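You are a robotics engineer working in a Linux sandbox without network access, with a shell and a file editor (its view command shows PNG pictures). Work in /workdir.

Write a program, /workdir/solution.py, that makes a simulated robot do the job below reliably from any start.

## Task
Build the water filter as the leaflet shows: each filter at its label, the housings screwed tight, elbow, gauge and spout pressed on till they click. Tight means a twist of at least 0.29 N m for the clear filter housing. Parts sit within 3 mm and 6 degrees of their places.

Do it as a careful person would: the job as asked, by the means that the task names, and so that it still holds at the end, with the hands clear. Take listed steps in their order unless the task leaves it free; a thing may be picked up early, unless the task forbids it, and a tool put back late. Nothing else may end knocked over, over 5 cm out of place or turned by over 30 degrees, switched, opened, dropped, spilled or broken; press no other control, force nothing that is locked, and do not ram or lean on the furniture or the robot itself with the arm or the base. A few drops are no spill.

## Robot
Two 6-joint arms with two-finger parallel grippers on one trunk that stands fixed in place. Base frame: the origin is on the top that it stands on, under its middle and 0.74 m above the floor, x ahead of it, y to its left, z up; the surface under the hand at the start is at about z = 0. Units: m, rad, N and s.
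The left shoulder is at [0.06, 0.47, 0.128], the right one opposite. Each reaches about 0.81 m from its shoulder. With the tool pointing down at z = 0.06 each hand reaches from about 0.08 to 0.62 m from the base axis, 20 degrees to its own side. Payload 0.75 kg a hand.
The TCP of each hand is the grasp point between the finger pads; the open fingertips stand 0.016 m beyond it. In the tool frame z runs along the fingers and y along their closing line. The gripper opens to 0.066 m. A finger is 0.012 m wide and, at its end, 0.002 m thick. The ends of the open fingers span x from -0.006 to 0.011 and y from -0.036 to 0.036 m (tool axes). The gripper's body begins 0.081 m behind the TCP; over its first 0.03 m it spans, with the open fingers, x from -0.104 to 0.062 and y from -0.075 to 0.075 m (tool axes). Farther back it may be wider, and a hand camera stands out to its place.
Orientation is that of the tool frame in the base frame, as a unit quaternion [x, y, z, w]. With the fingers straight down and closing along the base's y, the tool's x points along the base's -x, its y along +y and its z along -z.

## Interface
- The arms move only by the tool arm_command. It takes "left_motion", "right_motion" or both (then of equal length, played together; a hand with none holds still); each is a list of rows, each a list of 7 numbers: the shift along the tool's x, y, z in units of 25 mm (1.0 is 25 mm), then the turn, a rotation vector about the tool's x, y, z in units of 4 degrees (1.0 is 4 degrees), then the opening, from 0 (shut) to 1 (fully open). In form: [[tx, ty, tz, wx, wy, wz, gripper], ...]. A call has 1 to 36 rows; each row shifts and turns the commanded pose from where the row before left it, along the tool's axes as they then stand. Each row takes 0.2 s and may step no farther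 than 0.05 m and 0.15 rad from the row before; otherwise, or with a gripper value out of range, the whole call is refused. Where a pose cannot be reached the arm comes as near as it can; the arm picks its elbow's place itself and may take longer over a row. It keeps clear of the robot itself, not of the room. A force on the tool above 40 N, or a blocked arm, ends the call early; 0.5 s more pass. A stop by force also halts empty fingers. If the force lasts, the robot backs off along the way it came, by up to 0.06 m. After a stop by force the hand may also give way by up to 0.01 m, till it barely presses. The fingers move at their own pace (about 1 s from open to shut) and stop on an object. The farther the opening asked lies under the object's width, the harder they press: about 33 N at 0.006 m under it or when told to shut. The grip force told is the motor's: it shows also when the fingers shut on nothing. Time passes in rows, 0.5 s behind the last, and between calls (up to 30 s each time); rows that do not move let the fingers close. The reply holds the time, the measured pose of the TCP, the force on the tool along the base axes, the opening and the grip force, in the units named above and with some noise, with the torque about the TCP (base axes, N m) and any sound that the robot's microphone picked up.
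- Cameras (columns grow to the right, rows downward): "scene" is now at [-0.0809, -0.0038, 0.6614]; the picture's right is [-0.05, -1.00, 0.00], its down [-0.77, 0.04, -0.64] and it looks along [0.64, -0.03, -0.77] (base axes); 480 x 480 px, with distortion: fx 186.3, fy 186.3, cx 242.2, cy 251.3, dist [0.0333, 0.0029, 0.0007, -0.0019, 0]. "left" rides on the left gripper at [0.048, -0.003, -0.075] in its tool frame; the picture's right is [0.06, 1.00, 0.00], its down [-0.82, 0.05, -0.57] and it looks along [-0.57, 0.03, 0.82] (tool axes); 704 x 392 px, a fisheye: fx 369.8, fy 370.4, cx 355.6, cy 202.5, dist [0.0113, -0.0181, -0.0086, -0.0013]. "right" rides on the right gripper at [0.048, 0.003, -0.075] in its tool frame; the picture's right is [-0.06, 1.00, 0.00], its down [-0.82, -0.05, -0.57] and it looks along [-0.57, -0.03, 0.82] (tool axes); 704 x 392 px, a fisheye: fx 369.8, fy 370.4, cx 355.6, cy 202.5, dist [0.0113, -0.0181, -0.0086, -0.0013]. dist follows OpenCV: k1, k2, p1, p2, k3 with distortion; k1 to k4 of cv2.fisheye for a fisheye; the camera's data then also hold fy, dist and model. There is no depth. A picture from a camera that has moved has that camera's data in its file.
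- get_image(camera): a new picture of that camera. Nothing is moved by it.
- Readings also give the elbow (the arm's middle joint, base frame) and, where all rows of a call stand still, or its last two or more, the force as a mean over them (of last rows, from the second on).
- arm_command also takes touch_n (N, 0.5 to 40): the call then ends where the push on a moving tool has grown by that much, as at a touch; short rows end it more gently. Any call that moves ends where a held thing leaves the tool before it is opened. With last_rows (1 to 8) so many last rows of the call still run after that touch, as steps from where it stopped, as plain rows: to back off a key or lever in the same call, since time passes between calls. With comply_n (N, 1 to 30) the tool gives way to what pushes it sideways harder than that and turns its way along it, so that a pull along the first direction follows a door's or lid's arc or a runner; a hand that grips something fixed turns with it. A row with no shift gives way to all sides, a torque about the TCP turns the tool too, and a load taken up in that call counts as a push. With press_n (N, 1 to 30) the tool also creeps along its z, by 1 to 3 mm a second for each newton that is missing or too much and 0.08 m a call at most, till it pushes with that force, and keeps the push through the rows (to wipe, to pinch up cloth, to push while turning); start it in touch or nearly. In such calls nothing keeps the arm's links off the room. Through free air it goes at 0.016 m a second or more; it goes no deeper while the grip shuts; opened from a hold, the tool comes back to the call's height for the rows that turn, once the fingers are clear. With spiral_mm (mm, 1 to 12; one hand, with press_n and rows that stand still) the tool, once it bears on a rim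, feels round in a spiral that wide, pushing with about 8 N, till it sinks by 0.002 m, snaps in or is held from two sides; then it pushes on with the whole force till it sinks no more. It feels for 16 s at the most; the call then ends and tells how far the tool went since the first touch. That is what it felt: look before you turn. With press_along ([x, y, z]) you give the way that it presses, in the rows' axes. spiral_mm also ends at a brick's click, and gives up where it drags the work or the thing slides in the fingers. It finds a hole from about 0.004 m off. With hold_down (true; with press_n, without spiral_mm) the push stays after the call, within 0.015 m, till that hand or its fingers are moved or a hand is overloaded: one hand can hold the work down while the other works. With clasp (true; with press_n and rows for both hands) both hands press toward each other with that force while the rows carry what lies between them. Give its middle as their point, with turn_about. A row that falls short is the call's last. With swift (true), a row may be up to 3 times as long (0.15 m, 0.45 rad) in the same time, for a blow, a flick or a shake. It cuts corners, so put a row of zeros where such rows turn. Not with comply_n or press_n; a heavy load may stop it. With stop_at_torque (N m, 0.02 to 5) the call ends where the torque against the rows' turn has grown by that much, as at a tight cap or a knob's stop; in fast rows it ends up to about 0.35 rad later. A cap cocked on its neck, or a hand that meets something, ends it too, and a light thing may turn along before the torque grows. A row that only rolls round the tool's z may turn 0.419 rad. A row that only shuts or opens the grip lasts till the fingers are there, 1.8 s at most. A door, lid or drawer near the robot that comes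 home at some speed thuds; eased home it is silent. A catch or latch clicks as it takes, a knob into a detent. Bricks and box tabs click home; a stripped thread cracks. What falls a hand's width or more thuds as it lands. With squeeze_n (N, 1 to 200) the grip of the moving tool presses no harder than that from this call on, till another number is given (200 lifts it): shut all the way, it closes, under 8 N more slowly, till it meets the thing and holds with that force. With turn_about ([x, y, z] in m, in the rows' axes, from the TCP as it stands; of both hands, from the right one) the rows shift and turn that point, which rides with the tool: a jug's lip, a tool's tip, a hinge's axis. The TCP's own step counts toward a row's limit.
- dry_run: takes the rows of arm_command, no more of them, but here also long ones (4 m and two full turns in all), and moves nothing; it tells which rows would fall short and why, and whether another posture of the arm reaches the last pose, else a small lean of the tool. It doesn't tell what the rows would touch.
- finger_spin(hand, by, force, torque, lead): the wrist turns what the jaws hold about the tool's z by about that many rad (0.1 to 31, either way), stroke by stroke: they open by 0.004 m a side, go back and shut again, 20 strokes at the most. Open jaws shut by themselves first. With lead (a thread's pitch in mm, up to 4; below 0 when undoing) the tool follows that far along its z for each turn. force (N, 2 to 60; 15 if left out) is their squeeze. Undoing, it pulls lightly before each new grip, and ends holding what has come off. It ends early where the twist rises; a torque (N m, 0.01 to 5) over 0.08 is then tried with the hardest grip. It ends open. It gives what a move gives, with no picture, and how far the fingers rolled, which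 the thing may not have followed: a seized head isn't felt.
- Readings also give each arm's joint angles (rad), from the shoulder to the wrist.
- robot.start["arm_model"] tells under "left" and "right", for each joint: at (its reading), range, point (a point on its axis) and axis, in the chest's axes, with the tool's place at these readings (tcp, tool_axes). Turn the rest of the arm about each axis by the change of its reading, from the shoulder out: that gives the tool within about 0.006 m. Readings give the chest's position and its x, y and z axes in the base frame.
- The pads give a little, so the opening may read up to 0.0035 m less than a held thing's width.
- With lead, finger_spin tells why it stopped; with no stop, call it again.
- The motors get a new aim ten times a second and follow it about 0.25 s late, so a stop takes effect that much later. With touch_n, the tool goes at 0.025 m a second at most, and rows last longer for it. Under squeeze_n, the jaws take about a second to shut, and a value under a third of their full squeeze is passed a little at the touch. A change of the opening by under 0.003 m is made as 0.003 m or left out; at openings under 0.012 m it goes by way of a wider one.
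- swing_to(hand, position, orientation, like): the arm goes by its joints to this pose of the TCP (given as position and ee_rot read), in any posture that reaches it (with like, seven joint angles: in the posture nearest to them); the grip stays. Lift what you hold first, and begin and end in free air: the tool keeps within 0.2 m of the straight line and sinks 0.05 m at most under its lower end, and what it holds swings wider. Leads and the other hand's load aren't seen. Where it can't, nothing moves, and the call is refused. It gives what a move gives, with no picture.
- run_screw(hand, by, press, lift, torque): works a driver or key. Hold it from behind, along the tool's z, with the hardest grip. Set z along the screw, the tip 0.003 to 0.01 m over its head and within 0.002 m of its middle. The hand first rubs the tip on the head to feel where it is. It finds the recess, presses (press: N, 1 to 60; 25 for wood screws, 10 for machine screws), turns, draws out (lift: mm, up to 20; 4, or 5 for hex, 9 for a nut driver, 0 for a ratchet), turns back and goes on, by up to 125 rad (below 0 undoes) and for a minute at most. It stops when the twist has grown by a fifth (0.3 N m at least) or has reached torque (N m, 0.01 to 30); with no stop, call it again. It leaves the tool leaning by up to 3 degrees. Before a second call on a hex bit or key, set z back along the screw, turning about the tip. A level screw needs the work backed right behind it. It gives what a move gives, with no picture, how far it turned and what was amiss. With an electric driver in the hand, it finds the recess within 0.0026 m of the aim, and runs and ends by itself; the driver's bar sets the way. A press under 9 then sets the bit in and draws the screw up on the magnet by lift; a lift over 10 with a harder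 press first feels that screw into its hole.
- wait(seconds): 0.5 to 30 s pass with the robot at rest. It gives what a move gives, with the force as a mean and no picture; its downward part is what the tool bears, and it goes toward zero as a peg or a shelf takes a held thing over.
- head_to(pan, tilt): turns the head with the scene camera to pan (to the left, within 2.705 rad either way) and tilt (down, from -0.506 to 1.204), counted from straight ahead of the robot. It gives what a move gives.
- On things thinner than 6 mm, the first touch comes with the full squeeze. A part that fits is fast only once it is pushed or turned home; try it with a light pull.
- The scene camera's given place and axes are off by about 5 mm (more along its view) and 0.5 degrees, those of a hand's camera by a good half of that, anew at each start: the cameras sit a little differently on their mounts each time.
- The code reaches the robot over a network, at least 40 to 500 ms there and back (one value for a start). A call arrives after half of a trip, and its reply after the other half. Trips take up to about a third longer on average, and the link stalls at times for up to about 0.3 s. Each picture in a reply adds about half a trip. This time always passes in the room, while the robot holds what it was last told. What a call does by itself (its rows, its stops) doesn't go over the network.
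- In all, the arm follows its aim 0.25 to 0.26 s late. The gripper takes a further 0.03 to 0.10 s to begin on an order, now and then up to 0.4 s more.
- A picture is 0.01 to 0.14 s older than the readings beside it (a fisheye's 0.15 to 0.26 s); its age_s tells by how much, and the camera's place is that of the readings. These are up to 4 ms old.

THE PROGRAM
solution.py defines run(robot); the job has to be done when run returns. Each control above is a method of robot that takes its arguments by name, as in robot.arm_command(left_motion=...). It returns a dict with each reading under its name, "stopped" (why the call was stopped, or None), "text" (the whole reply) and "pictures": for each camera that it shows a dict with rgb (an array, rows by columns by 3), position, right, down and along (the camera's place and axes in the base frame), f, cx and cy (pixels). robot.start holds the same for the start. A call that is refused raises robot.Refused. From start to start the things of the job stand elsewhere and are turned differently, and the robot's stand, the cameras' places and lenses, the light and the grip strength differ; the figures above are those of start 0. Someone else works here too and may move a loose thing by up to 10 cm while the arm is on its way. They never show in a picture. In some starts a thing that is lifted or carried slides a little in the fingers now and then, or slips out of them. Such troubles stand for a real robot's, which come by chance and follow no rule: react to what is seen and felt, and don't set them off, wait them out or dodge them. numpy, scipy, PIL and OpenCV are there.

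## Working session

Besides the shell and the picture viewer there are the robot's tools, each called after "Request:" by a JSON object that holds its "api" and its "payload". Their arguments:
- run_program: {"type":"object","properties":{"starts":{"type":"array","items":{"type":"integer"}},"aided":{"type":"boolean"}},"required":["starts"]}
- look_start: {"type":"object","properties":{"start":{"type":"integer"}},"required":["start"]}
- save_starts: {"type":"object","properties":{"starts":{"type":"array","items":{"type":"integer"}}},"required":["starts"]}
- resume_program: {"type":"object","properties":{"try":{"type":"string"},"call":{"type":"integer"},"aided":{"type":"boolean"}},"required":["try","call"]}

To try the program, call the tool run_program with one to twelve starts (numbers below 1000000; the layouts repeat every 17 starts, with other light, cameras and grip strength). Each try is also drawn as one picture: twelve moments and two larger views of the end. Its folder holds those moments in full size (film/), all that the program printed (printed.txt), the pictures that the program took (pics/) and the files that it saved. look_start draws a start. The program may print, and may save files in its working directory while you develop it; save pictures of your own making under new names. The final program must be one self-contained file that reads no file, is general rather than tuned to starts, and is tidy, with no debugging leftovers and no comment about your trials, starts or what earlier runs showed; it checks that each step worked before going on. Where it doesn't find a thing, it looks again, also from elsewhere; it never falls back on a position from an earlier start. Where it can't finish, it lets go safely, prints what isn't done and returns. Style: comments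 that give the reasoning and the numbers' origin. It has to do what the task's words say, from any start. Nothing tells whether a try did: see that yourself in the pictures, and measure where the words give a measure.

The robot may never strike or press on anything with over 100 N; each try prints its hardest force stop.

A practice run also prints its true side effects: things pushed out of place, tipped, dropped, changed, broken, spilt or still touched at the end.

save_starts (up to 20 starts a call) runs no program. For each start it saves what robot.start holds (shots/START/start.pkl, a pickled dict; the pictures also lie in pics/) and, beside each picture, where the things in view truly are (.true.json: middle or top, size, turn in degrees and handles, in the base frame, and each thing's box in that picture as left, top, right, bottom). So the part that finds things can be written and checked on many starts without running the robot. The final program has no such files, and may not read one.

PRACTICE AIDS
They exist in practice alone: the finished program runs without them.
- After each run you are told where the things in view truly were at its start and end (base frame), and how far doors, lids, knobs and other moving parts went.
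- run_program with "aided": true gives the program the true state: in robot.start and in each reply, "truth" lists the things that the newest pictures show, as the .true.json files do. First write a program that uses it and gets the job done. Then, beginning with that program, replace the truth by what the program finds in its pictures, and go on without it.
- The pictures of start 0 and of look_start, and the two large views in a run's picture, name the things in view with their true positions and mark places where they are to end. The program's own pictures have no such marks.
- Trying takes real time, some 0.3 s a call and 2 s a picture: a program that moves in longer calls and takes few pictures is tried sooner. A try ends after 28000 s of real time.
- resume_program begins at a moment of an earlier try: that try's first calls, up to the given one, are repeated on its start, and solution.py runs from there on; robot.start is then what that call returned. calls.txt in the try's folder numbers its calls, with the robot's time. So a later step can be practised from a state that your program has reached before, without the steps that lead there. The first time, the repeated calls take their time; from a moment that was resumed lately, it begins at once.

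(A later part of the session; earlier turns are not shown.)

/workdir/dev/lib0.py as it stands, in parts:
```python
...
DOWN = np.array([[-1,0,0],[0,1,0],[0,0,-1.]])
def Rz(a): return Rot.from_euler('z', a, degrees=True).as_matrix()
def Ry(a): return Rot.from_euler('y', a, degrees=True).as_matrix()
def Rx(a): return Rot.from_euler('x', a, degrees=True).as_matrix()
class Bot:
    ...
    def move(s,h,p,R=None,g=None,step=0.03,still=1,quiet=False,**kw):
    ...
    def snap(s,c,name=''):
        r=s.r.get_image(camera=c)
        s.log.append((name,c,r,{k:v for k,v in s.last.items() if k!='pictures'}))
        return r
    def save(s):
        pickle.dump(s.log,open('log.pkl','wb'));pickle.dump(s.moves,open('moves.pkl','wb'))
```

View /tmp/a.png

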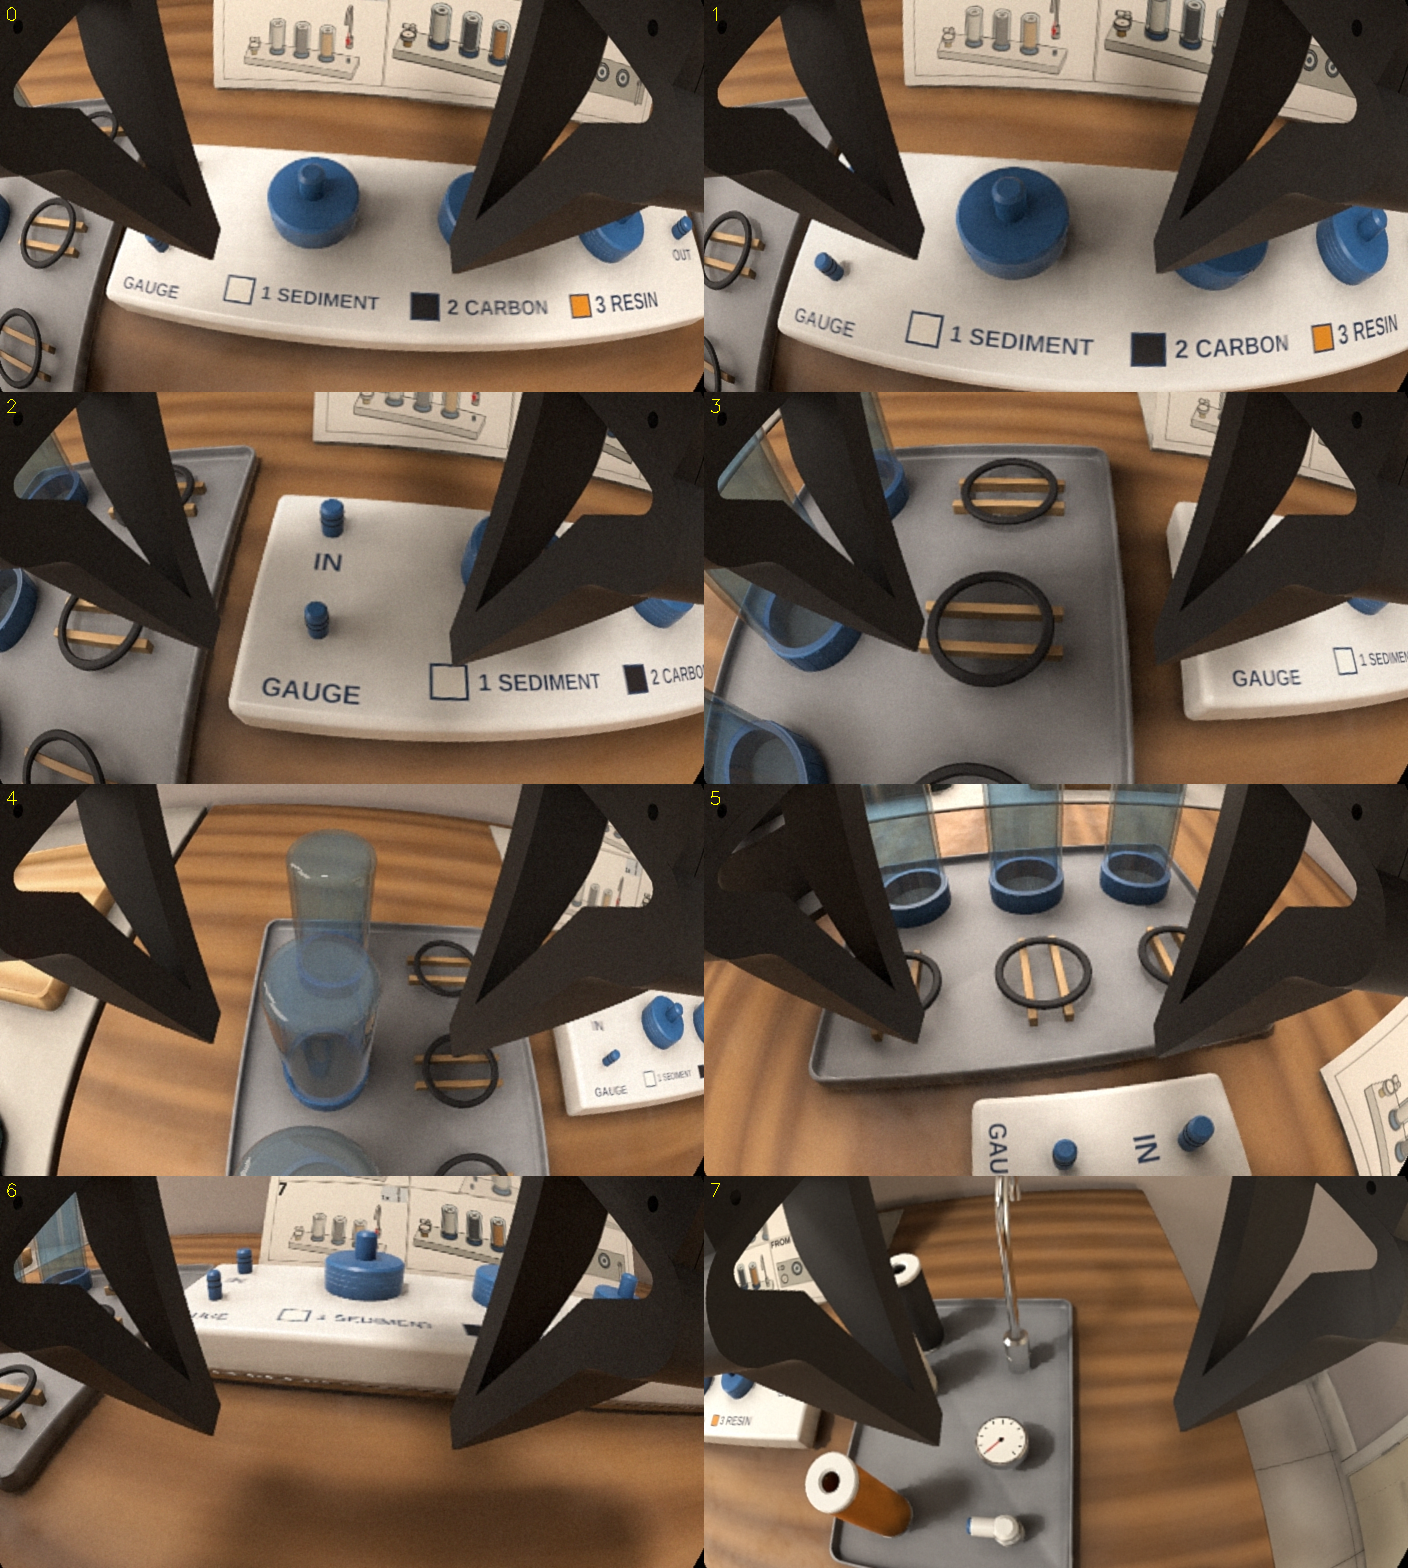

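View /tmp/b.png

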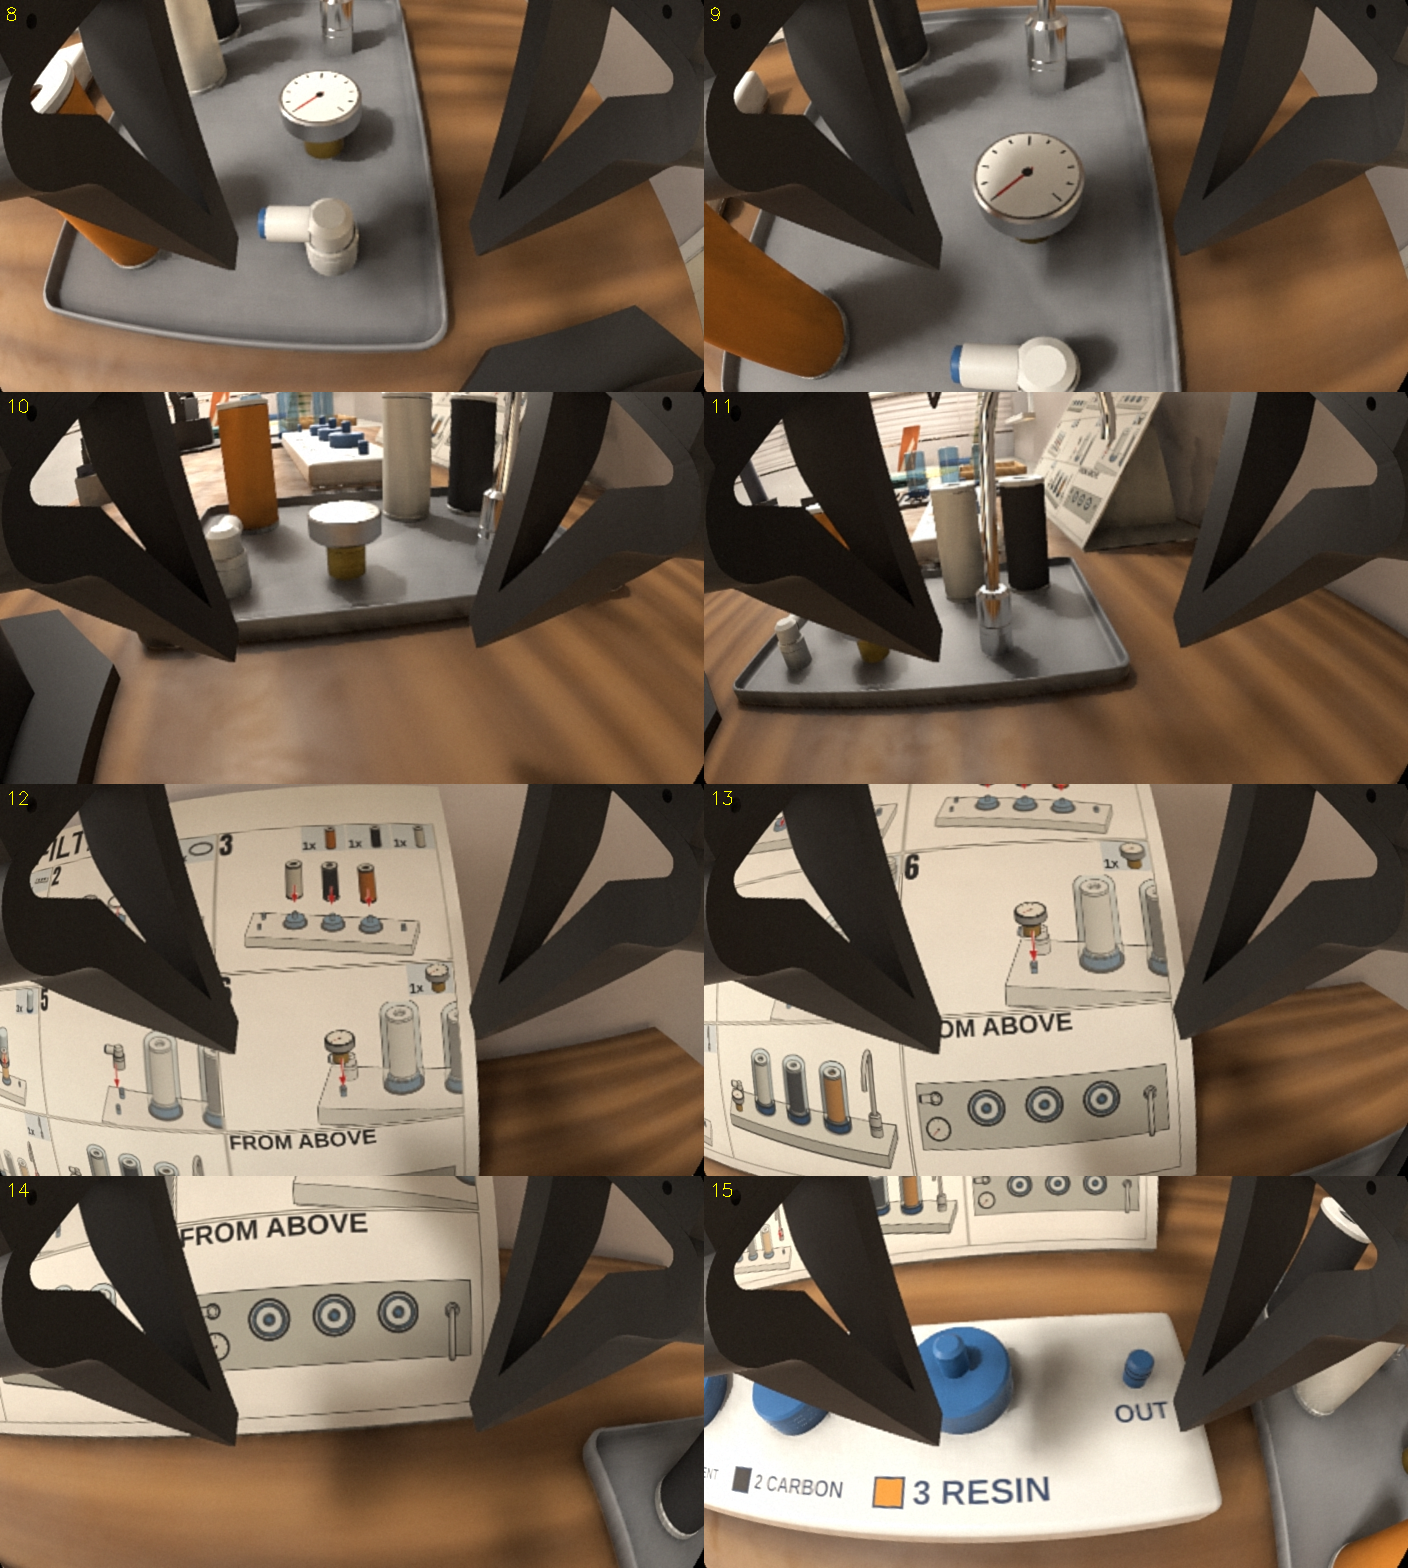

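```bash
cd /workdir; grep -o "'text': 'left hand[^']*'" runs/004_start13/printed.txt; cat dev/lib0.py > solution.py; cat >> solution.py <<'E'
def run(robot):
    b=Bot(robot)
    rng=np.random.default_rng(1)
    base=[t for t in robot.start['truth'] if t['name']=='filter base'][0]
    c=np.array(base['centre'])
    for h,sg in (('left',1),('right',-1)):
        p=b.c[h][0]
        b.move(h,[p[0],p[1],0.29],DOWN)
        b.move(h,[0.3,0.47*sg,0.29],DOWN)
    b.snap('scene')
    for h,sg in (('left',1),('right',-1)):
        b.move(h,[0.26,0.2*sg,0.29],DOWN)
        n=0
        while n<28:
            yaw=sg*rng.uniform(-130,40)
            R=Rz(yaw)@Ry(rng.uniform(-15,20))@Rx(rng.uniform(-10,10))@DOWN if n%2 else Rz(yaw)@DOWN
            z=rng.uniform(0.11,0.27)
            look=R@np.array([-0.3,0,0.95])
            cam=c+np.array([*rng.uniform(-.06,.06,2),0])-look*(z+0.075-0.034)/-look[2]
            p=cam-R@np.array([0.048,0,-0.075])
            w=p-0.2*R[:,2]
            if np.linalg.norm(w-[0.06,0.47*sg,0.128])>0.58 or p[0]>0.38 or p[0]<0.13 or (abs(p[1])>0.14 and p[2]<0.2): continue
            b.move(h,p,R,still=2); b.snap(h); n+=1
        b.move(h,[0.26,0.08*sg,0.15],Rz(-40*sg)@DOWN); b.snap(h)
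        p0,R0=b.c[h]
        for d in ([1,0,0],[0,1,0],[0,0,1]):
            for k in (1,-1):
                b.move(h,p0+np.array(d)*0.02*k); b.move(h,p0,still=2); b.snap(h,'ret')
        for Rr in (Rx,Ry,Rz):
            for k in (1,-1):
                b.move(h,p0,Rr(8*k)@R0); b.move(h,p0,R0,still=2); b.snap(h,'ret')
        b.move(h,[0.26,0.1*sg,0.29],DOWN)
        b.move(h,[0.3,0.47*sg,0.29],DOWN)
    b.save()
E
```

```text
'text': 'left hand would fall short: row 2 (row 2: the arm is stretched; short by 0.431 m and 0.0 rad; no clear posture reaches the last pose from here)'
```

Request:
{"api": "run_program", "payload": {"starts": [11,15,6], "aided": true}}

```text
start 11: the program ran to its end; ended at 276 s after 199 calls; force stops 0; side effects: none; picture: runs/005_start11/film.png
truly, at the start (base frame, m): filter base middle [0.272, 0.016, 0.034], turned -61.0 degrees; sealing ring middle [0.288, 0.307, 0.014], turned -90.0 degrees; white sediment filter middle [0.367, -0.265, 0.054], turned -90.0 degrees; sealing ring middle [0.378, 0.307, 0.014], turned -90.0 degrees; black carbon filter middle [0.457, -0.266, 0.054], turned -90.0 degrees; sealing ring middle [0.468, 0.307, 0.014], turned -90.0 degrees; orange resin filter middle [0.277, -0.265, 0.054], turned -90.0 degrees; clear filter housing middle [0.288, 0.403, 0.065], turned -90.0 degrees; clear filter housing middle [0.378, 0.403, 0.065], turned -90.0 degrees; clear filter housing middle [0.468, 0.403, 0.065], turned -90.0 degrees; inlet elbow middle [0.272, -0.357, 0.022], turned -90.0 degrees; pressure gauge middle [0.337, -0.358, 0.022], turned -90.0 degrees; swan neck spout middle [0.464, -0.364, 0.098], turned 90.0 degrees; grey tray middle [0.367, -0.313, 0.01], turned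 -90.0 degrees; grey tray middle [0.378, 0.355, 0.007], turned -90.0 degrees; water filter leaflet middle [0.623, 0.015, 0.133], turned -90.0 degrees
truly, at the end (base frame, m): filter base middle [0.272, 0.016, 0.034], turned -61.0 degrees; sealing ring middle [0.288, 0.307, 0.014], turned -90.0 degrees; white sediment filter middle [0.367, -0.265, 0.054], turned -90.0 degrees; sealing ring middle [0.378, 0.307, 0.014], turned -90.0 degrees; black carbon filter middle [0.457, -0.266, 0.054], turned -90.0 degrees; sealing ring middle [0.468, 0.307, 0.014], turned -90.0 degrees; orange resin filter middle [0.277, -0.265, 0.054], turned -90.0 degrees; clear filter housing middle [0.288, 0.403, 0.065], turned -90.0 degrees; clear filter housing middle [0.378, 0.403, 0.065], turned -90.0 degrees; clear filter housing middle [0.468, 0.403, 0.065], turned -90.0 degrees; inlet elbow middle [0.272, -0.357, 0.022], turned -90.0 degrees; pressure gauge middle [0.337, -0.358, 0.022], turned -90.0 degrees; swan neck spout middle [0.464, -0.364, 0.098], turned 90.0 degrees; grey tray middle [0.378, 0.355, 0.007], turned -90.0 degrees; grey tray middle [0.367, -0.313, 0.01], turned -90.0 degrees; folded teal t-shirt middle [0.183, 0.771, 0.03], turned -89.0 degrees
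. ] deg [-0.73  0.34  0.39] F [3.1, 7.1, -0.7] t 241.2
move right [ 0.26 -0.08  0.15] err mm [-0.6 -0.4  0.7] deg [ 0.44 -0.21 -0.01] F [-2.5, -5.2, -1.4] t 242.5
move right [ 0.26 -0.06  0.15] err mm [-0.2 -1.   1.2] deg [ 0.44 -0.21  0.24] F [-3.1, -5.1, -0.8] t 243.7
move right [ 0.26 -0.08  0.15] err mm [-0.4  0.9 -7.3] deg [-0.73  0.34  0.13] F [2.9, 5.8, -0.1] t 245.0
move right [ 0.26 -0.1   0.15] err mm [-0.9  2.2 -5.6] deg [-0.73  0.34  0.13] F [2.6, 5.8, 1.0] t 246.2
move right [ 0.26 -0.08  0.15] err mm [-0.8 -0.5  1.2] deg [ 0.44 -0.21  0.39] F [-2.4, -4.7, -1.0] t 247.4
move right [ 0.26 -0.08  0.17] err mm [-0.1  0.9 -1. ] deg [ 0.04 -0.11  0.39] F [-1.3, -4.1, -1.6] t 248.7
move right [ 0.26 -0.08  0.15] err mm [0.  1.7 4.5] deg [ 0.48 -0.31  0.35] F [1.3, 0.8, 2.0] t 249.9
move right [ 0.26 -0.08  0.13] err mm [0.2 2.6 5. ] deg [ 0.48 -0.31  0.35] F [-0.8, 0.9, 2.0] t 251.2
move right [ 0.26 -0.08  0.15] err mm [-0.5  0.9 -5.4] deg [-0.29  0.14  0.35] F [-1.7, -1.7, -2.5] t 252.4
move right [ 0.26 -0.08  0.15] err mm [ 0.6  1.4 -5.7] deg [-0.93  0.01 -0.04] F [2.8, 5.9, 0.0] t 253.8
move right [ 0.26 -0.08  0.15] err mm [-0.2 -0.7  2.1] deg [ 0.52 -0.42 -0.23] F [-2.1, -5.5, -1.9] t 255.3
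move right [ 0.26 -0.08  0.15] err mm [ 0.  -0.7  1. ] deg [ 0.32 -0.35  0.13] F [-2.9, -3.8, -0.3] t 256.8
move right [ 0.26 -0.08  0.15] err mm [ 0.4  1.1 -7.1] deg [-0.94 -0.1   0.13] F [3.4, 6.0, 0.4] t 258.2
move right [ 0.26 -0.08  0.15] err mm [-0.8 -0.6  1.1] deg [ 0.62 -0.59  0.28] F [-2.6, -2.6, -0.5] t 259.7
move right [ 0.26 -0.08  0.15] err mm [ 0.4  1.3 -7.3] deg [-0.95  0.26  0.24] F [4.2, 7.4, 0.5] t 261.1
move right [ 0.26 -0.08  0.15] err mm [-0.1  1.4 -6.3] deg [-0.75  0.29  0.27] F [3.9, 6.5, 0.7] t 262.6
move right [ 0.26 -0.08  0.15] err mm [-1.2 -0.3  0.3] deg [ 0.33 -0.24  0.24] F [-2.4, -5.1, -2.0] t 264.0
move right [ 0.26 -0.08  0.15] err mm [-1.   0.   1.3] deg [ 0.2  -0.16 -0.1 ] F [0.3, -1.7, -0.5] t 265.5
move right [ 0.26 -0.08  0.15] err mm [-1.   0.   1.3] deg [ 0.29 -0.14  0.71] F [-0.6, -1.2, 1.5] t 266.9
move right [ 0.26 -0.08  0.15] err mm [-0.9  0.1  1.2] deg [ 0.28 -0.16  0.52] F [-0.9, -0.8, 0.2] t 268.4
move right [ 0.26 -0.08  0.15] err mm [-0.9  0.4  1.1] deg [ 0.29 -0.14  0.24] F [0.8, 1.2, 0.6] t 269.8
move right [ 0.26 -0.1   0.29] err mm [ 0.2  0.4 -5.5] deg [-0.23  0.11  0.46] F [-0.8, -2.6, -3.6] t 272.1
move right [ 0.3  -0.47  0.29] err mm [ 1.9 -1.2 -3.7] deg [1.03 0.11 0.23] F [2.1, -0.4, 0.2] t 275.5

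start 15: the program ran to its end; ended at 355 s after 199 calls; force stops 0; side effects: none; picture: runs/005_start15/film.png
truly, at the start (base frame, m): filter base middle [0.304, -0.028, 0.034], turned 2.0 degrees; sealing ring middle [0.27, 0.297, 0.014], turned -88.0 degrees; white sediment filter middle [0.407, -0.241, 0.054], turned -143.0 degrees; sealing ring middle [0.359, 0.3, 0.014], turned -88.0 degrees; black carbon filter middle [0.468, -0.267, 0.054], turned -90.0 degrees; sealing ring middle [0.449, 0.303, 0.014], turned -88.0 degrees; orange resin filter middle [0.288, -0.267, 0.054], turned -90.0 degrees; clear filter housing middle [0.266, 0.393, 0.065], turned -88.0 degrees; clear filter housing middle [0.356, 0.396, 0.065], turned -88.0 degrees; clear filter housing middle [0.446, 0.399, 0.065], turned -88.0 degrees; inlet elbow middle [0.283, -0.359, 0.022], turned -90.0 degrees; pressure gauge middle [0.348, -0.36, 0.022], turned -90.0 degrees; swan neck spout middle [0.475, -0.365, 0.098], turned 90.0 degrees; grey tray middle [0.378, -0.315, 0.01], turned -90.0 degrees; grey tray middle [0.358, 0.348, 0.007], turned -88.0 degrees; water filter leaflet middle [0.623, 0.015, 0.133], turned -90.0 degrees
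truly, at the end (base frame, m): filter base middle [0.304, -0.028, 0.034], turned 2.0 degrees; sealing ring middle [0.27, 0.297, 0.014], turned -88.0 degrees; white sediment filter middle [0.407, -0.241, 0.054], turned -143.0 degrees; sealing ring middle [0.359, 0.3, 0.014], turned -88.0 degrees; black carbon filter middle [0.468, -0.267, 0.054], turned -90.0 degrees; sealing ring middle [0.449, 0.303, 0.014], turned -88.0 degrees; orange resin filter middle [0.288, -0.267, 0.054], turned -90.0 degrees; clear filter housing middle [0.266, 0.393, 0.065], turned -88.0 degrees; clear filter housing middle [0.356, 0.396, 0.065], turned -88.0 degrees; clear filter housing middle [0.446, 0.399, 0.065], turned -88.0 degrees; inlet elbow middle [0.283, -0.359, 0.022], turned -90.0 degrees; pressure gauge middle [0.348, -0.36, 0.022], turned -90.0 degrees; swan neck spout middle [0.475, -0.365, 0.098], turned 90.0 degrees; grey tray middle [0.358, 0.348, 0.007], turned -88.0 degrees; grey tray middle [0.378, -0.315, 0.01], turned -90.0 degrees; folded teal t-shirt middle [0.184, 0.771, 0.03], turned -89.0 degrees
0.51  0.06  0.49] F [3.2, 6.6, 0.1] t 306.9
move right [ 0.26 -0.08  0.15] err mm [-1.9 -1.6  0.6] deg [ 0.52 -0.42  0.13] F [-2.9, -5.0, -2.0] t 308.5
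move right [ 0.26 -0.06  0.15] err mm [-2.  -0.8  1.5] deg [ 0.23 -0.28  0.35] F [-2.2, -6.0, -1.7] t 310.6
move right [ 0.26 -0.08  0.15] err mm [-0.9  2.  -6. ] deg [-0.76  0.09 -0.01] F [3.4, 6.1, 0.6] t 312.3
move right [ 0.26 -0.1   0.15] err mm [-2.3  2.7 -4.9] deg [-0.66  0.13 -0.01] F [3.6, 5.9, 1.3] t 314.4
move right [ 0.26 -0.08  0.15] err mm [-1.6 -0.5  2.1] deg [ 0.37 -0.35  0.24] F [-2.1, -5.7, -2.4] t 316.0
move right [ 0.26 -0.08  0.17] err mm [-1.4 -0.2 -2.2] deg [-0.18 -0.19  0.24] F [-1.3, -3.9, -1.5] t 318.0
move right [ 0.26 -0.08  0.15] err mm [-0.7  1.2  5.3] deg [ 0.56 -0.53  0.24] F [0.7, 0.1, 2.3] t 319.6
move right [ 0.26 -0.08  0.13] err mm [-1.2  0.3  6.1] deg [ 0.56 -0.53  0.24] F [0.4, 1.0, 1.9] t 321.7
move right [ 0.26 -0.08  0.15] err mm [-1.6 -1.1 -3.4] deg [-0.32 -0.12  0.24] F [-1.3, -2.0, -2.8] t 323.2
move right [ 0.26 -0.08  0.15] err mm [ 0.6 -0.7 -4.8] deg [-0.88 -0.47  0.18] F [3.8, 5.8, 0.2] t 325.5
move right [ 0.26 -0.08  0.15] err mm [-1.3 -1.9  2.2] deg [ 0.3  -0.5   0.13] F [-2.8, -4.1, -1.9] t 327.3
move right [ 0.26 -0.08  0.15] err mm [-1.6 -1.5  2.2] deg [ 0.47 -0.41  0.24] F [-3.0, -6.3, -1.6] t 329.6
move right [ 0.26 -0.08  0.15] err mm [-0.8  0.8 -5.2] deg [-0.61 -0.34  0.24] F [3.1, 6.4, 0.2] t 331.4
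move right [ 0.26 -0.08  0.15] err mm [-1.6 -1.3  1.3] deg [ 0.06 -0.78  0.06] F [-4.2, -5.9, -1.8] t 333.9
move right [ 0.26 -0.08  0.15] err mm [-0.4  0.  -6.4] deg [-0.84  0.3   0.35] F [2.9, 4.0, -0.6] t 335.8
move right [ 0.26 -0.08  0.15] err mm [ 0.5 -0.2 -5.7] deg [-0.86 -0.11  0.41] F [3.0, 6.3, 0.7] t 338.1
move right [ 0.26 -0.08  0.15] err mm [-0.9 -2.3  1.7] deg [ 0.49 -0.68  0.24] F [-2.4, -5.0, -3.1] t 339.8
move right [ 0.26 -0.08  0.15] err mm [-0.9 -1.9  1.2] deg [ 0.19 -0.42  0.31] F [-0.9, -1.2, 0.0] t 342.2
move right [ 0.26 -0.08  0.15] err mm [-1.1 -1.6  1.2] deg [ 0.16 -0.43  0.6 ] F [-2.2, -5.4, -1.3] t 344.0
move right [ 0.26 -0.08  0.15] err mm [-0.9 -1.4  1.3] deg [ 0.13 -0.44  0.41] F [-0.6, -1.4, 0.7] t 346.3
move right [ 0.26 -0.08  0.15] err mm [-0.9 -1.3  1.3] deg [ 0.2  -0.54 -0.01] F [-0.3, -0.1, 0.2] t 348.1
move right [ 0.26 -0.1   0.29] err mm [-2.7 -0.1 -2.7] deg [-0.23 -0.34  0.34] F [-0.3, -1.1, -2.3] t 351.3
move right [ 0.3  -0.47  0.29] err mm [ 2.  -1.5 -2.5] deg [ 0.92 -0.46  0.  ] F [3.6, -0.1, 2.4] t 355.1

start 6: the program ran to its end; ended at 260 s after 199 calls; force stops 0; side effects: none; picture: runs/005_start6/film.png
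truly, at the start (base frame, m): filter base middle [0.311, 0.011, 0.034], turned -134.0 degrees; sealing ring middle [0.275, 0.295, 0.014], turned -90.0 degrees; white sediment filter middle [0.367, -0.248, 0.054], turned 152.0 degrees; sealing ring middle [0.365, 0.296, 0.014], turned -90.0 degrees; black carbon filter middle [0.472, -0.267, 0.054], turned -88.0 degrees; sealing ring middle [0.455, 0.296, 0.014], turned -90.0 degrees; orange resin filter middle [0.288, -0.244, 0.054], turned 43.0 degrees; clear filter housing middle [0.275, 0.391, 0.065], turned -90.0 degrees; clear filter housing middle [0.365, 0.392, 0.065], turned -90.0 degrees; clear filter housing middle [0.455, 0.392, 0.065], turned -90.0 degrees; inlet elbow middle [0.29, -0.365, 0.022], turned -88.0 degrees; pressure gauge middle [0.355, -0.364, 0.022], turned -88.0 degrees; swan neck spout middle [0.483, -0.364, 0.098], turned 92.0 degrees; grey tray middle [0.365, 0.344, 0.007], turned -90.0 degrees; grey tray middle [0.384, -0.318, 0.01], turned -88.0 degrees; water filter leaflet middle [0.623, 0.015, 0.133], turned -90.0 degrees
truly, at the end (base frame, m): filter base middle [0.311, 0.011, 0.034], turned -134.0 degrees; sealing ring middle [0.275, 0.295, 0.014], turned -90.0 degrees; white sediment filter middle [0.367, -0.248, 0.054], turned 152.0 degrees; sealing ring middle [0.365, 0.296, 0.014], turned -90.0 degrees; black carbon filter middle [0.472, -0.267, 0.054], turned -88.0 degrees; sealing ring middle [0.455, 0.296, 0.014], turned -90.0 degrees; orange resin filter middle [0.288, -0.244, 0.054], turned 43.0 degrees; clear filter housing middle [0.275, 0.391, 0.065], turned -90.0 degrees; clear filter housing middle [0.365, 0.392, 0.065], turned -90.0 degrees; clear filter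 housing middle [0.455, 0.392, 0.065], turned -90.0 degrees; inlet elbow middle [0.29, -0.365, 0.022], turned -88.0 degrees; pressure gauge middle [0.355, -0.364, 0.022], turned -88.0 degrees; swan neck spout middle [0.483, -0.364, 0.098], turned 92.0 degrees; grey tray middle [0.365, 0.344, 0.007], turned -90.0 degrees; grey tray middle [0.384, -0.318, 0.01], turned -88.0 degrees; folded teal t-shirt middle [0.184, 0.771, 0.03], turned -89.0 degrees
-3.9] deg [-1.07  0.59  0.39] F [3.7, 7.1, 0.2] t 227.7
move right [ 0.26 -0.08  0.15] err mm [-1.2 -2.7  1.4] deg [-0.19  0.18  0.24] F [-2.4, -5.9, -1.6] t 228.8
move right [ 0.26 -0.06  0.15] err mm [ 0.4 -3.8  1.6] deg [-0.23  0.28  0.35] F [-3.5, -5.7, -3.4] t 230.0
move right [ 0.26 -0.08  0.15] err mm [-1.5  1.6 -5.2] deg [-1.07  0.59  0.24] F [4.0, 6.7, 0.7] t 231.2
move right [ 0.26 -0.1   0.15] err mm [ 0.   2.4 -4.7] deg [-0.96  0.63  0.24] F [3.2, 6.8, 1.4] t 232.3
move right [ 0.26 -0.08  0.15] err mm [ 0.5 -2.2  1.4] deg [-0.19  0.18  0.35] F [-2.5, -5.5, -1.9] t 233.5
move right [ 0.26 -0.08  0.17] err mm [ 0.6 -2.  -2.8] deg [-0.67  0.49  0.24] F [-1.6, -3.7, -2.8] t 234.6
move right [ 0.26 -0.08  0.15] err mm [1.9 0.5 6.6] deg [ 0.25 -0.03  0.35] F [0.3, 1.1, 2.8] t 235.8
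move right [ 0.26 -0.08  0.13] err mm [1.7 0.6 6.4] deg [ 0.25 -0.03  0.35] F [1.1, 0.0, 2.2] t 236.9
move right [ 0.26 -0.08  0.15] err mm [ 1.1 -1.  -2. ] deg [-0.67  0.49  0.35] F [-1.3, -2.8, -3.0] t 238.1
move right [ 0.26 -0.08  0.15] err mm [ 1.   1.1 -4.4] deg [-1.19  0.41 -0.02] F [3.7, 6.5, 0.6] t 239.4
move right [ 0.26 -0.08  0.15] err mm [ 0.9 -1.9  1.8] deg [0.   0.   0.24] F [-1.7, -4.1, -2.0] t 240.8
move right [ 0.26 -0.08  0.15] err mm [ 1.1 -1.4  2.1] deg [-0.03  0.26  0.09] F [-2.1, -6.3, -1.4] t 242.1
move right [ 0.26 -0.08  0.15] err mm [ 1.2  1.4 -4.4] deg [-0.95  0.26  0.13] F [3.5, 6.4, 1.7] t 243.5
move right [ 0.26 -0.08  0.15] err mm [-1.  -0.5  1.5] deg [-0.18 -0.02  0.48] F [-3.9, -4.9, -2.4] t 244.8
move right [ 0.26 -0.08  0.15] err mm [ 2.5  0.9 -5.5] deg [-0.81  0.56 -0.01] F [4.2, 6.5, 0.2] t 246.2
move right [ 0.26 -0.08  0.15] err mm [ 1.6  0.5 -4.9] deg [-0.9   0.72  0.15] F [2.0, 5.6, 1.0] t 247.6
move right [ 0.26 -0.08  0.15] err mm [-1.  -1.4  0.7] deg [-0.25  0.03  0.13] F [-3.3, -5.4, -1.6] t 248.9
move right [ 0.26 -0.08  0.15] err mm [-1.  -0.9  0.5] deg [-0.3   0.12  0.41] F [-2.8, -5.2, -1.0] t 250.3
move right [ 0.26 -0.08  0.15] err mm [-0.5 -1.   0.6] deg [-0.15  0.07  0.5 ] F [-1.8, -2.8, -0.4] t 251.7
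move right [ 0.26 -0.08  0.15] err mm [-0.5 -0.9  0.6] deg [-0.17  0.19  0.52] F [-1.5, -3.2, -0.4] t 253.0
move right [ 0.26 -0.08  0.15] err mm [-0.6 -0.6  0.7] deg [-0.19  0.18  0.24] F [0.2, -1.6, -0.8] t 254.4
move right [ 0.26 -0.1   0.29] err mm [-0.5  2.  -3.4] deg [-0.34  0.23  0.57] F [-3.5, -4.4, -4.3] t 256.5
move right [ 0.3  -0.47  0.29] err mm [ 2.7 -0.6 -0.9] deg [0.8  0.34 0.23] F [2.5, 0.5, 1.8] t 259.9
```

```bash
ls /workdir/runs
```

```text
002_start13
003_start13
004_start13
005_start11
005_start15
005_start6
```

```bash
cd /workdir; cat > dev/kin.py <<'E'
import numpy as np, pickle
from scipy.spatial.transform import Rotation as Rot
np.set_printoptions(precision=4, suppress=True, linewidth=170)
def rod(v):
    t=np.linalg.norm(v)
    if t<1e-12: return np.eye(3)
    k=v/t;K=np.array([[0,-k[2],k[1]],[k[2],0,-k[0]],[-k[1],k[0],0]])
    return np.eye(3)+np.sin(t)*K+(1-np.cos(t))*K@K
def rv(R): return Rot.from_matrix(R).as_rotvec()
J=[0,1,3,4,5,6]
class Kin:
    def __init__(s,m,chest=(0,0,0.128)):
        s.at=np.array(m['at'])[J]; s.pt=np.array(m['point'])[J]+chest; s.ax=np.array(m['axis'])[J]; s.ax/=np.linalg.norm(s.ax,axis=1)[:,None]
        s.tcp=np.array(m['tcp'])+chest; s.R=Rot.from_matrix(np.array(m['tool_axes']).T).as_matrix(); s.rng=np.array(m['range'])[J]
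    def fk(s,q,full=False):
        R=np.eye(3);t=np.zeros(3);P=[];A=[]
        for i in range(6):
            P.append(R@s.pt[i]+t);A.append(R@s.ax[i])
            Ri=rod(s.ax[i]*(q[i]-s.at[i]))
            t=t+R@(s.pt[i]-Ri@s.pt[i]);R=R@Ri
        p=R@s.tcp+t;Rt=R@s.R
        if full:
            P=np.array(P);A=np.array(A)
            return p,Rt,np.vstack([np.cross(A,p-P).T,A.T]),P,A
        return p,Rt
    def ik(s,p,R,q):
        q=np.array(q,float)
        for i in range(30):
            p1,R1,Jm,_,_=s.fk(q,True)
            e=np.r_[p-p1,rv(R@R1.T)]
            if np.abs(e).max()<1e-7:break
            q+=np.clip(np.linalg.solve(Jm.T@Jm+1e-6*np.eye(6),Jm.T@e),-.3,.3)
        return q
E
cat > dev/a1.py <<'E'
from kin import *
for st in (11,15,6):
  d=pickle.load(open(f'../shots/{st}/start.pkl','rb'))
  M=pickle.load(open(f'../runs/005_start{st}/moves.pkl','rb'))
  for h in('left','right'):
    k=Kin(d['arm_model'][h]); E=[];D=[];prev=None;DQ=[];Q=[]
    for hh,p,R,r in M:
        if hh!=h: continue
        q=np.array(r[h+'_joint angles'])[J]
        p1,R1=k.fk(q); pm=np.array(r[h+'_position']);Rm=Rot.from_quat(r[h+'_ee_rot']).as_matrix()
        E.append(np.r_[(p1-pm)*1000,np.degrees(rv(R1@Rm.T))])
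        qc=k.ik(p,R,q); 
        if prev is not None: D.append(qc-q); DQ.append(qc-prev);Q.append(q)
        prev=qc
    E=np.array(E);D=np.array(D);DQ=np.array(DQ)
    print(st,h,'fk err mean',E.mean(0),'sd',E.std(0))
    for j in range(6):
        a=D[DQ[:,j]>0.04,j]*1000;b=D[DQ[:,j]<-0.04,j]*1000
        print('   j',j,'+ %.1f sd %.1f   - %.1f sd %.1f'%(a.mean(),a.std(),b.mean(),b.std()))
E
cd dev; python3 a1.py
```

```text
11 left fk err mean [-0.0016  0.0052 -0.0432 -0.0002  0.0129 -0.0126] sd [0.2492 0.218  0.3421 0.072  0.0482 0.0598]
   j 0 + 0.6 sd 2.6   - 0.5 sd 4.7
   j 1 + 3.1 sd 4.9   - -17.8 sd 6.1
   j 2 + 11.2 sd 4.6   - -0.7 sd 6.6
   j 3 + 5.8 sd 2.1   - 0.6 sd 2.9
   j 4 + -0.6 sd 5.4   - -6.0 sd 5.8
   j 5 + 2.9 sd 3.2   - -3.4 sd 3.8
11 right fk err mean [-0.0478  0.0561 -0.0174  0.0021 -0.006   0.0273] sd [0.2996 0.2194 0.3533 0.0742 0.0608 0.068 ]
   j 0 + -1.5 sd 2.0   - 0.2 sd 8.2
   j 1 + 6.3 sd 6.6   - -17.5 sd 5.1
   j 2 + 2.6 sd 6.4   - -8.5 sd 7.1
   j 3 + 5.5 sd 2.6   - 4.3 sd 3.6
   j 4 + 7.2 sd 6.4   - -0.1 sd 5.1
   j 5 + 3.7 sd 3.4   - 0.2 sd 7.3
15 left fk err mean [-0.0038 -0.0889 -0.0057 -0.0065 -0.0027 -0.0034] sd [0.2997 0.2064 0.3483 0.0678 0.0544 0.0598]
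   j 0 + -1.0 sd 1.8   - 0.6 sd 7.3
   j 1 + 7.8 sd 4.1   - -15.6 sd 7.0
   j 2 + 0.2 sd 6.2   - -8.0 sd 5.3
   j 3 + 5.2 sd 3.3   - 1.7 sd 2.2
   j 4 + 6.9 sd 3.8   - 0.5 sd 5.7
   j 5 + 0.8 sd 3.2   - -5.3 sd 7.2
15 right fk err mean [ 0.0659  0.0614  0.0485  0.0048  0.0101 -0.0086] sd [0.2542 0.2095 0.2621 0.0553 0.0551 0.0655]
   j 0 + -1.7 sd 2.2   - -0.4 sd 7.0
   j 1 + 11.2 sd 3.4   - -9.6 sd 9.9
   j 2 + -2.4 sd 6.5   - -12.6 sd 5.5
   j 3 + 5.8 sd 3.9   - 3.2 sd 2.2
   j 4 + 8.1 sd 3.4   - 1.7 sd 6.1
   j 5 + 2.7 sd 3.3   - -1.8 sd 6.7
6 left fk err mean [-0.0132 -0.0599 -0.0373  0.0078 -0.007   0.0076] sd [0.2792 0.2359 0.3332 0.0633 0.0516 0.0733]
   j 0 + 0.4 sd 2.1   - 2.0 sd 6.7
   j 1 + 1.8 sd 4.6   - -17.7 sd 8.2
   j 2 + 13.0 sd 7.3   - -0.5 sd 6.9
   j 3 + 4.1 sd 2.6   - 1.4 sd 2.8
   j 4 + -1.5 sd 4.8   - -5.8 sd 6.0
   j 5 + -2.2 sd 4.2   - -7.7 sd 5.6
6 right fk err mean [ 0.0719  0.0416 -0.0597 -0.0019 -0.0024 -0.0012] sd [0.223  0.223  0.328  0.0754 0.0538 0.0574]
   j 0 + 2.2 sd 2.1   - -0.3 sd 4.8
   j 1 + -0.4 sd 8.7   - -22.7 sd 7.1
   j 2 + 14.6 sd 5.1   - 0.0 sd 7.5
   j 3 + 2.1 sd 3.3   - -0.5 sd 3.0
   j 4 + -5.9 sd 4.3   - -9.6 sd 5.7
   j 5 + 5.0 sd 4.1   - 0.4 sd 5.8
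```

```bash
cd /workdir/dev; cat > vis0.py <<'E'
from kin import *
import cv2
from PIL import Image
from scipy.ndimage import map_coordinates
from scipy.optimize import least_squares
def Rz(a): return rod(np.array([0,0,a*1.]))
class Cam:
    def __init__(s,p):
        s.p=np.array(p['position'],float); s.R=Rot.from_matrix(np.array([p['right'],p['down'],p['along']]).T).as_matrix()
        s.f=np.array([p['f'],p['fy']]);s.c=np.array([p['cx'],p['cy']]);s.d=np.array(p['dist']);s.fish=p['model']=='fisheye';s.rgb=p['rgb']
    def proj(s,P,p=None,R=None):
        X=(np.asarray(P)-(s.p if p is None else p))@(s.R if R is None else R)
        if s.fish:
            r=np.hypot(X[...,0],X[...,1])+1e-12;t=np.arctan2(r,X[...,2]);t2=np.minimum(t,1.25)**2
            td=t*(1+t2*(s.d[0]+t2*(s.d[1]+t2*(s.d[2]+t2*s.d[3]))))
            return X[...,:2]*(td/r)[...,None]*s.f+s.c
        x=X[...,0]/X[...,2];y=X[...,1]/X[...,2];r2=x*x+y*y;k1,k2,p1,p2,k3=s.d
        g=1+r2*(k1+r2*(k2+r2*k3))
        return np.stack([x*g+2*p1*x*y+p2*(r2+2*x*x),y*g+p1*(r2+2*y*y)+2*p2*x*y],-1)*s.f+s.c
    def ray(s,uv):
        uv=np.asarray(uv,float);m=(uv-s.c)/s.f
        if s.fish:
            td=np.linalg.norm(m,axis=-1)+1e-12;t=td.copy()
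            for i in range(12):
                t2=np.minimum(t,1.25)**2;t=td/(1+t2*(s.d[0]+t2*(s.d[1]+t2*(s.d[2]+t2*s.d[3]))))
            v=np.concatenate([m*(np.sin(t)/td)[...,None],np.cos(t)[...,None]],-1)
        else:
            u=cv2.undistortPoints(m.reshape(-1,1,2),np.eye(3),s.d).reshape(m.shape)
            v=np.concatenate([u,np.ones(u.shape[:-1]+(1,))],-1)
        return v@s.R.T
    def at(s,uv,z):
        v=s.ray(uv);return s.p+v*((z-s.p[2])/v[...,2])[...,None]
    def rect(s,o,yaw,z,w,h,res):
        X,Y=np.meshgrid(np.arange(-w,w,res),-np.arange(-h,h,res))
        P=np.stack([X,Y,0*X+z],-1)@Rz(yaw).T+[o[0],o[1],0]
        uv=s.proj(P).astype(np.float32)
        return cv2.remap(s.rgb,uv[...,0],uv[...,1],cv2.INTER_CUBIC)
E
cat > a2.py <<'E'
from vis0 import *
out=[]
for st in (11,15,6):
    L=pickle.load(open(f'../runs/005_start{st}/log.pkl','rb'))
    b=[t for t in L[0][2]['truth'] if t['name']=='filter base'][0]
    col=[]
    for i in (0,1,3,4,44,45,47):
        c=Cam(L[i][2]['pictures'][L[i][1]])
        im=c.rect(b['centre'],np.radians(b['yaw']),0.034,0.25,0.1,0.001).copy()
        cv2.rectangle(im,(50,45),(450,155),(255,0,0),1)
        col.append(im)
    out.append(np.vstack(col))
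Image.fromarray(np.hstack(out)).save('/tmp/a.png')
E
python3 a2.py
```

```text
(no output)
```

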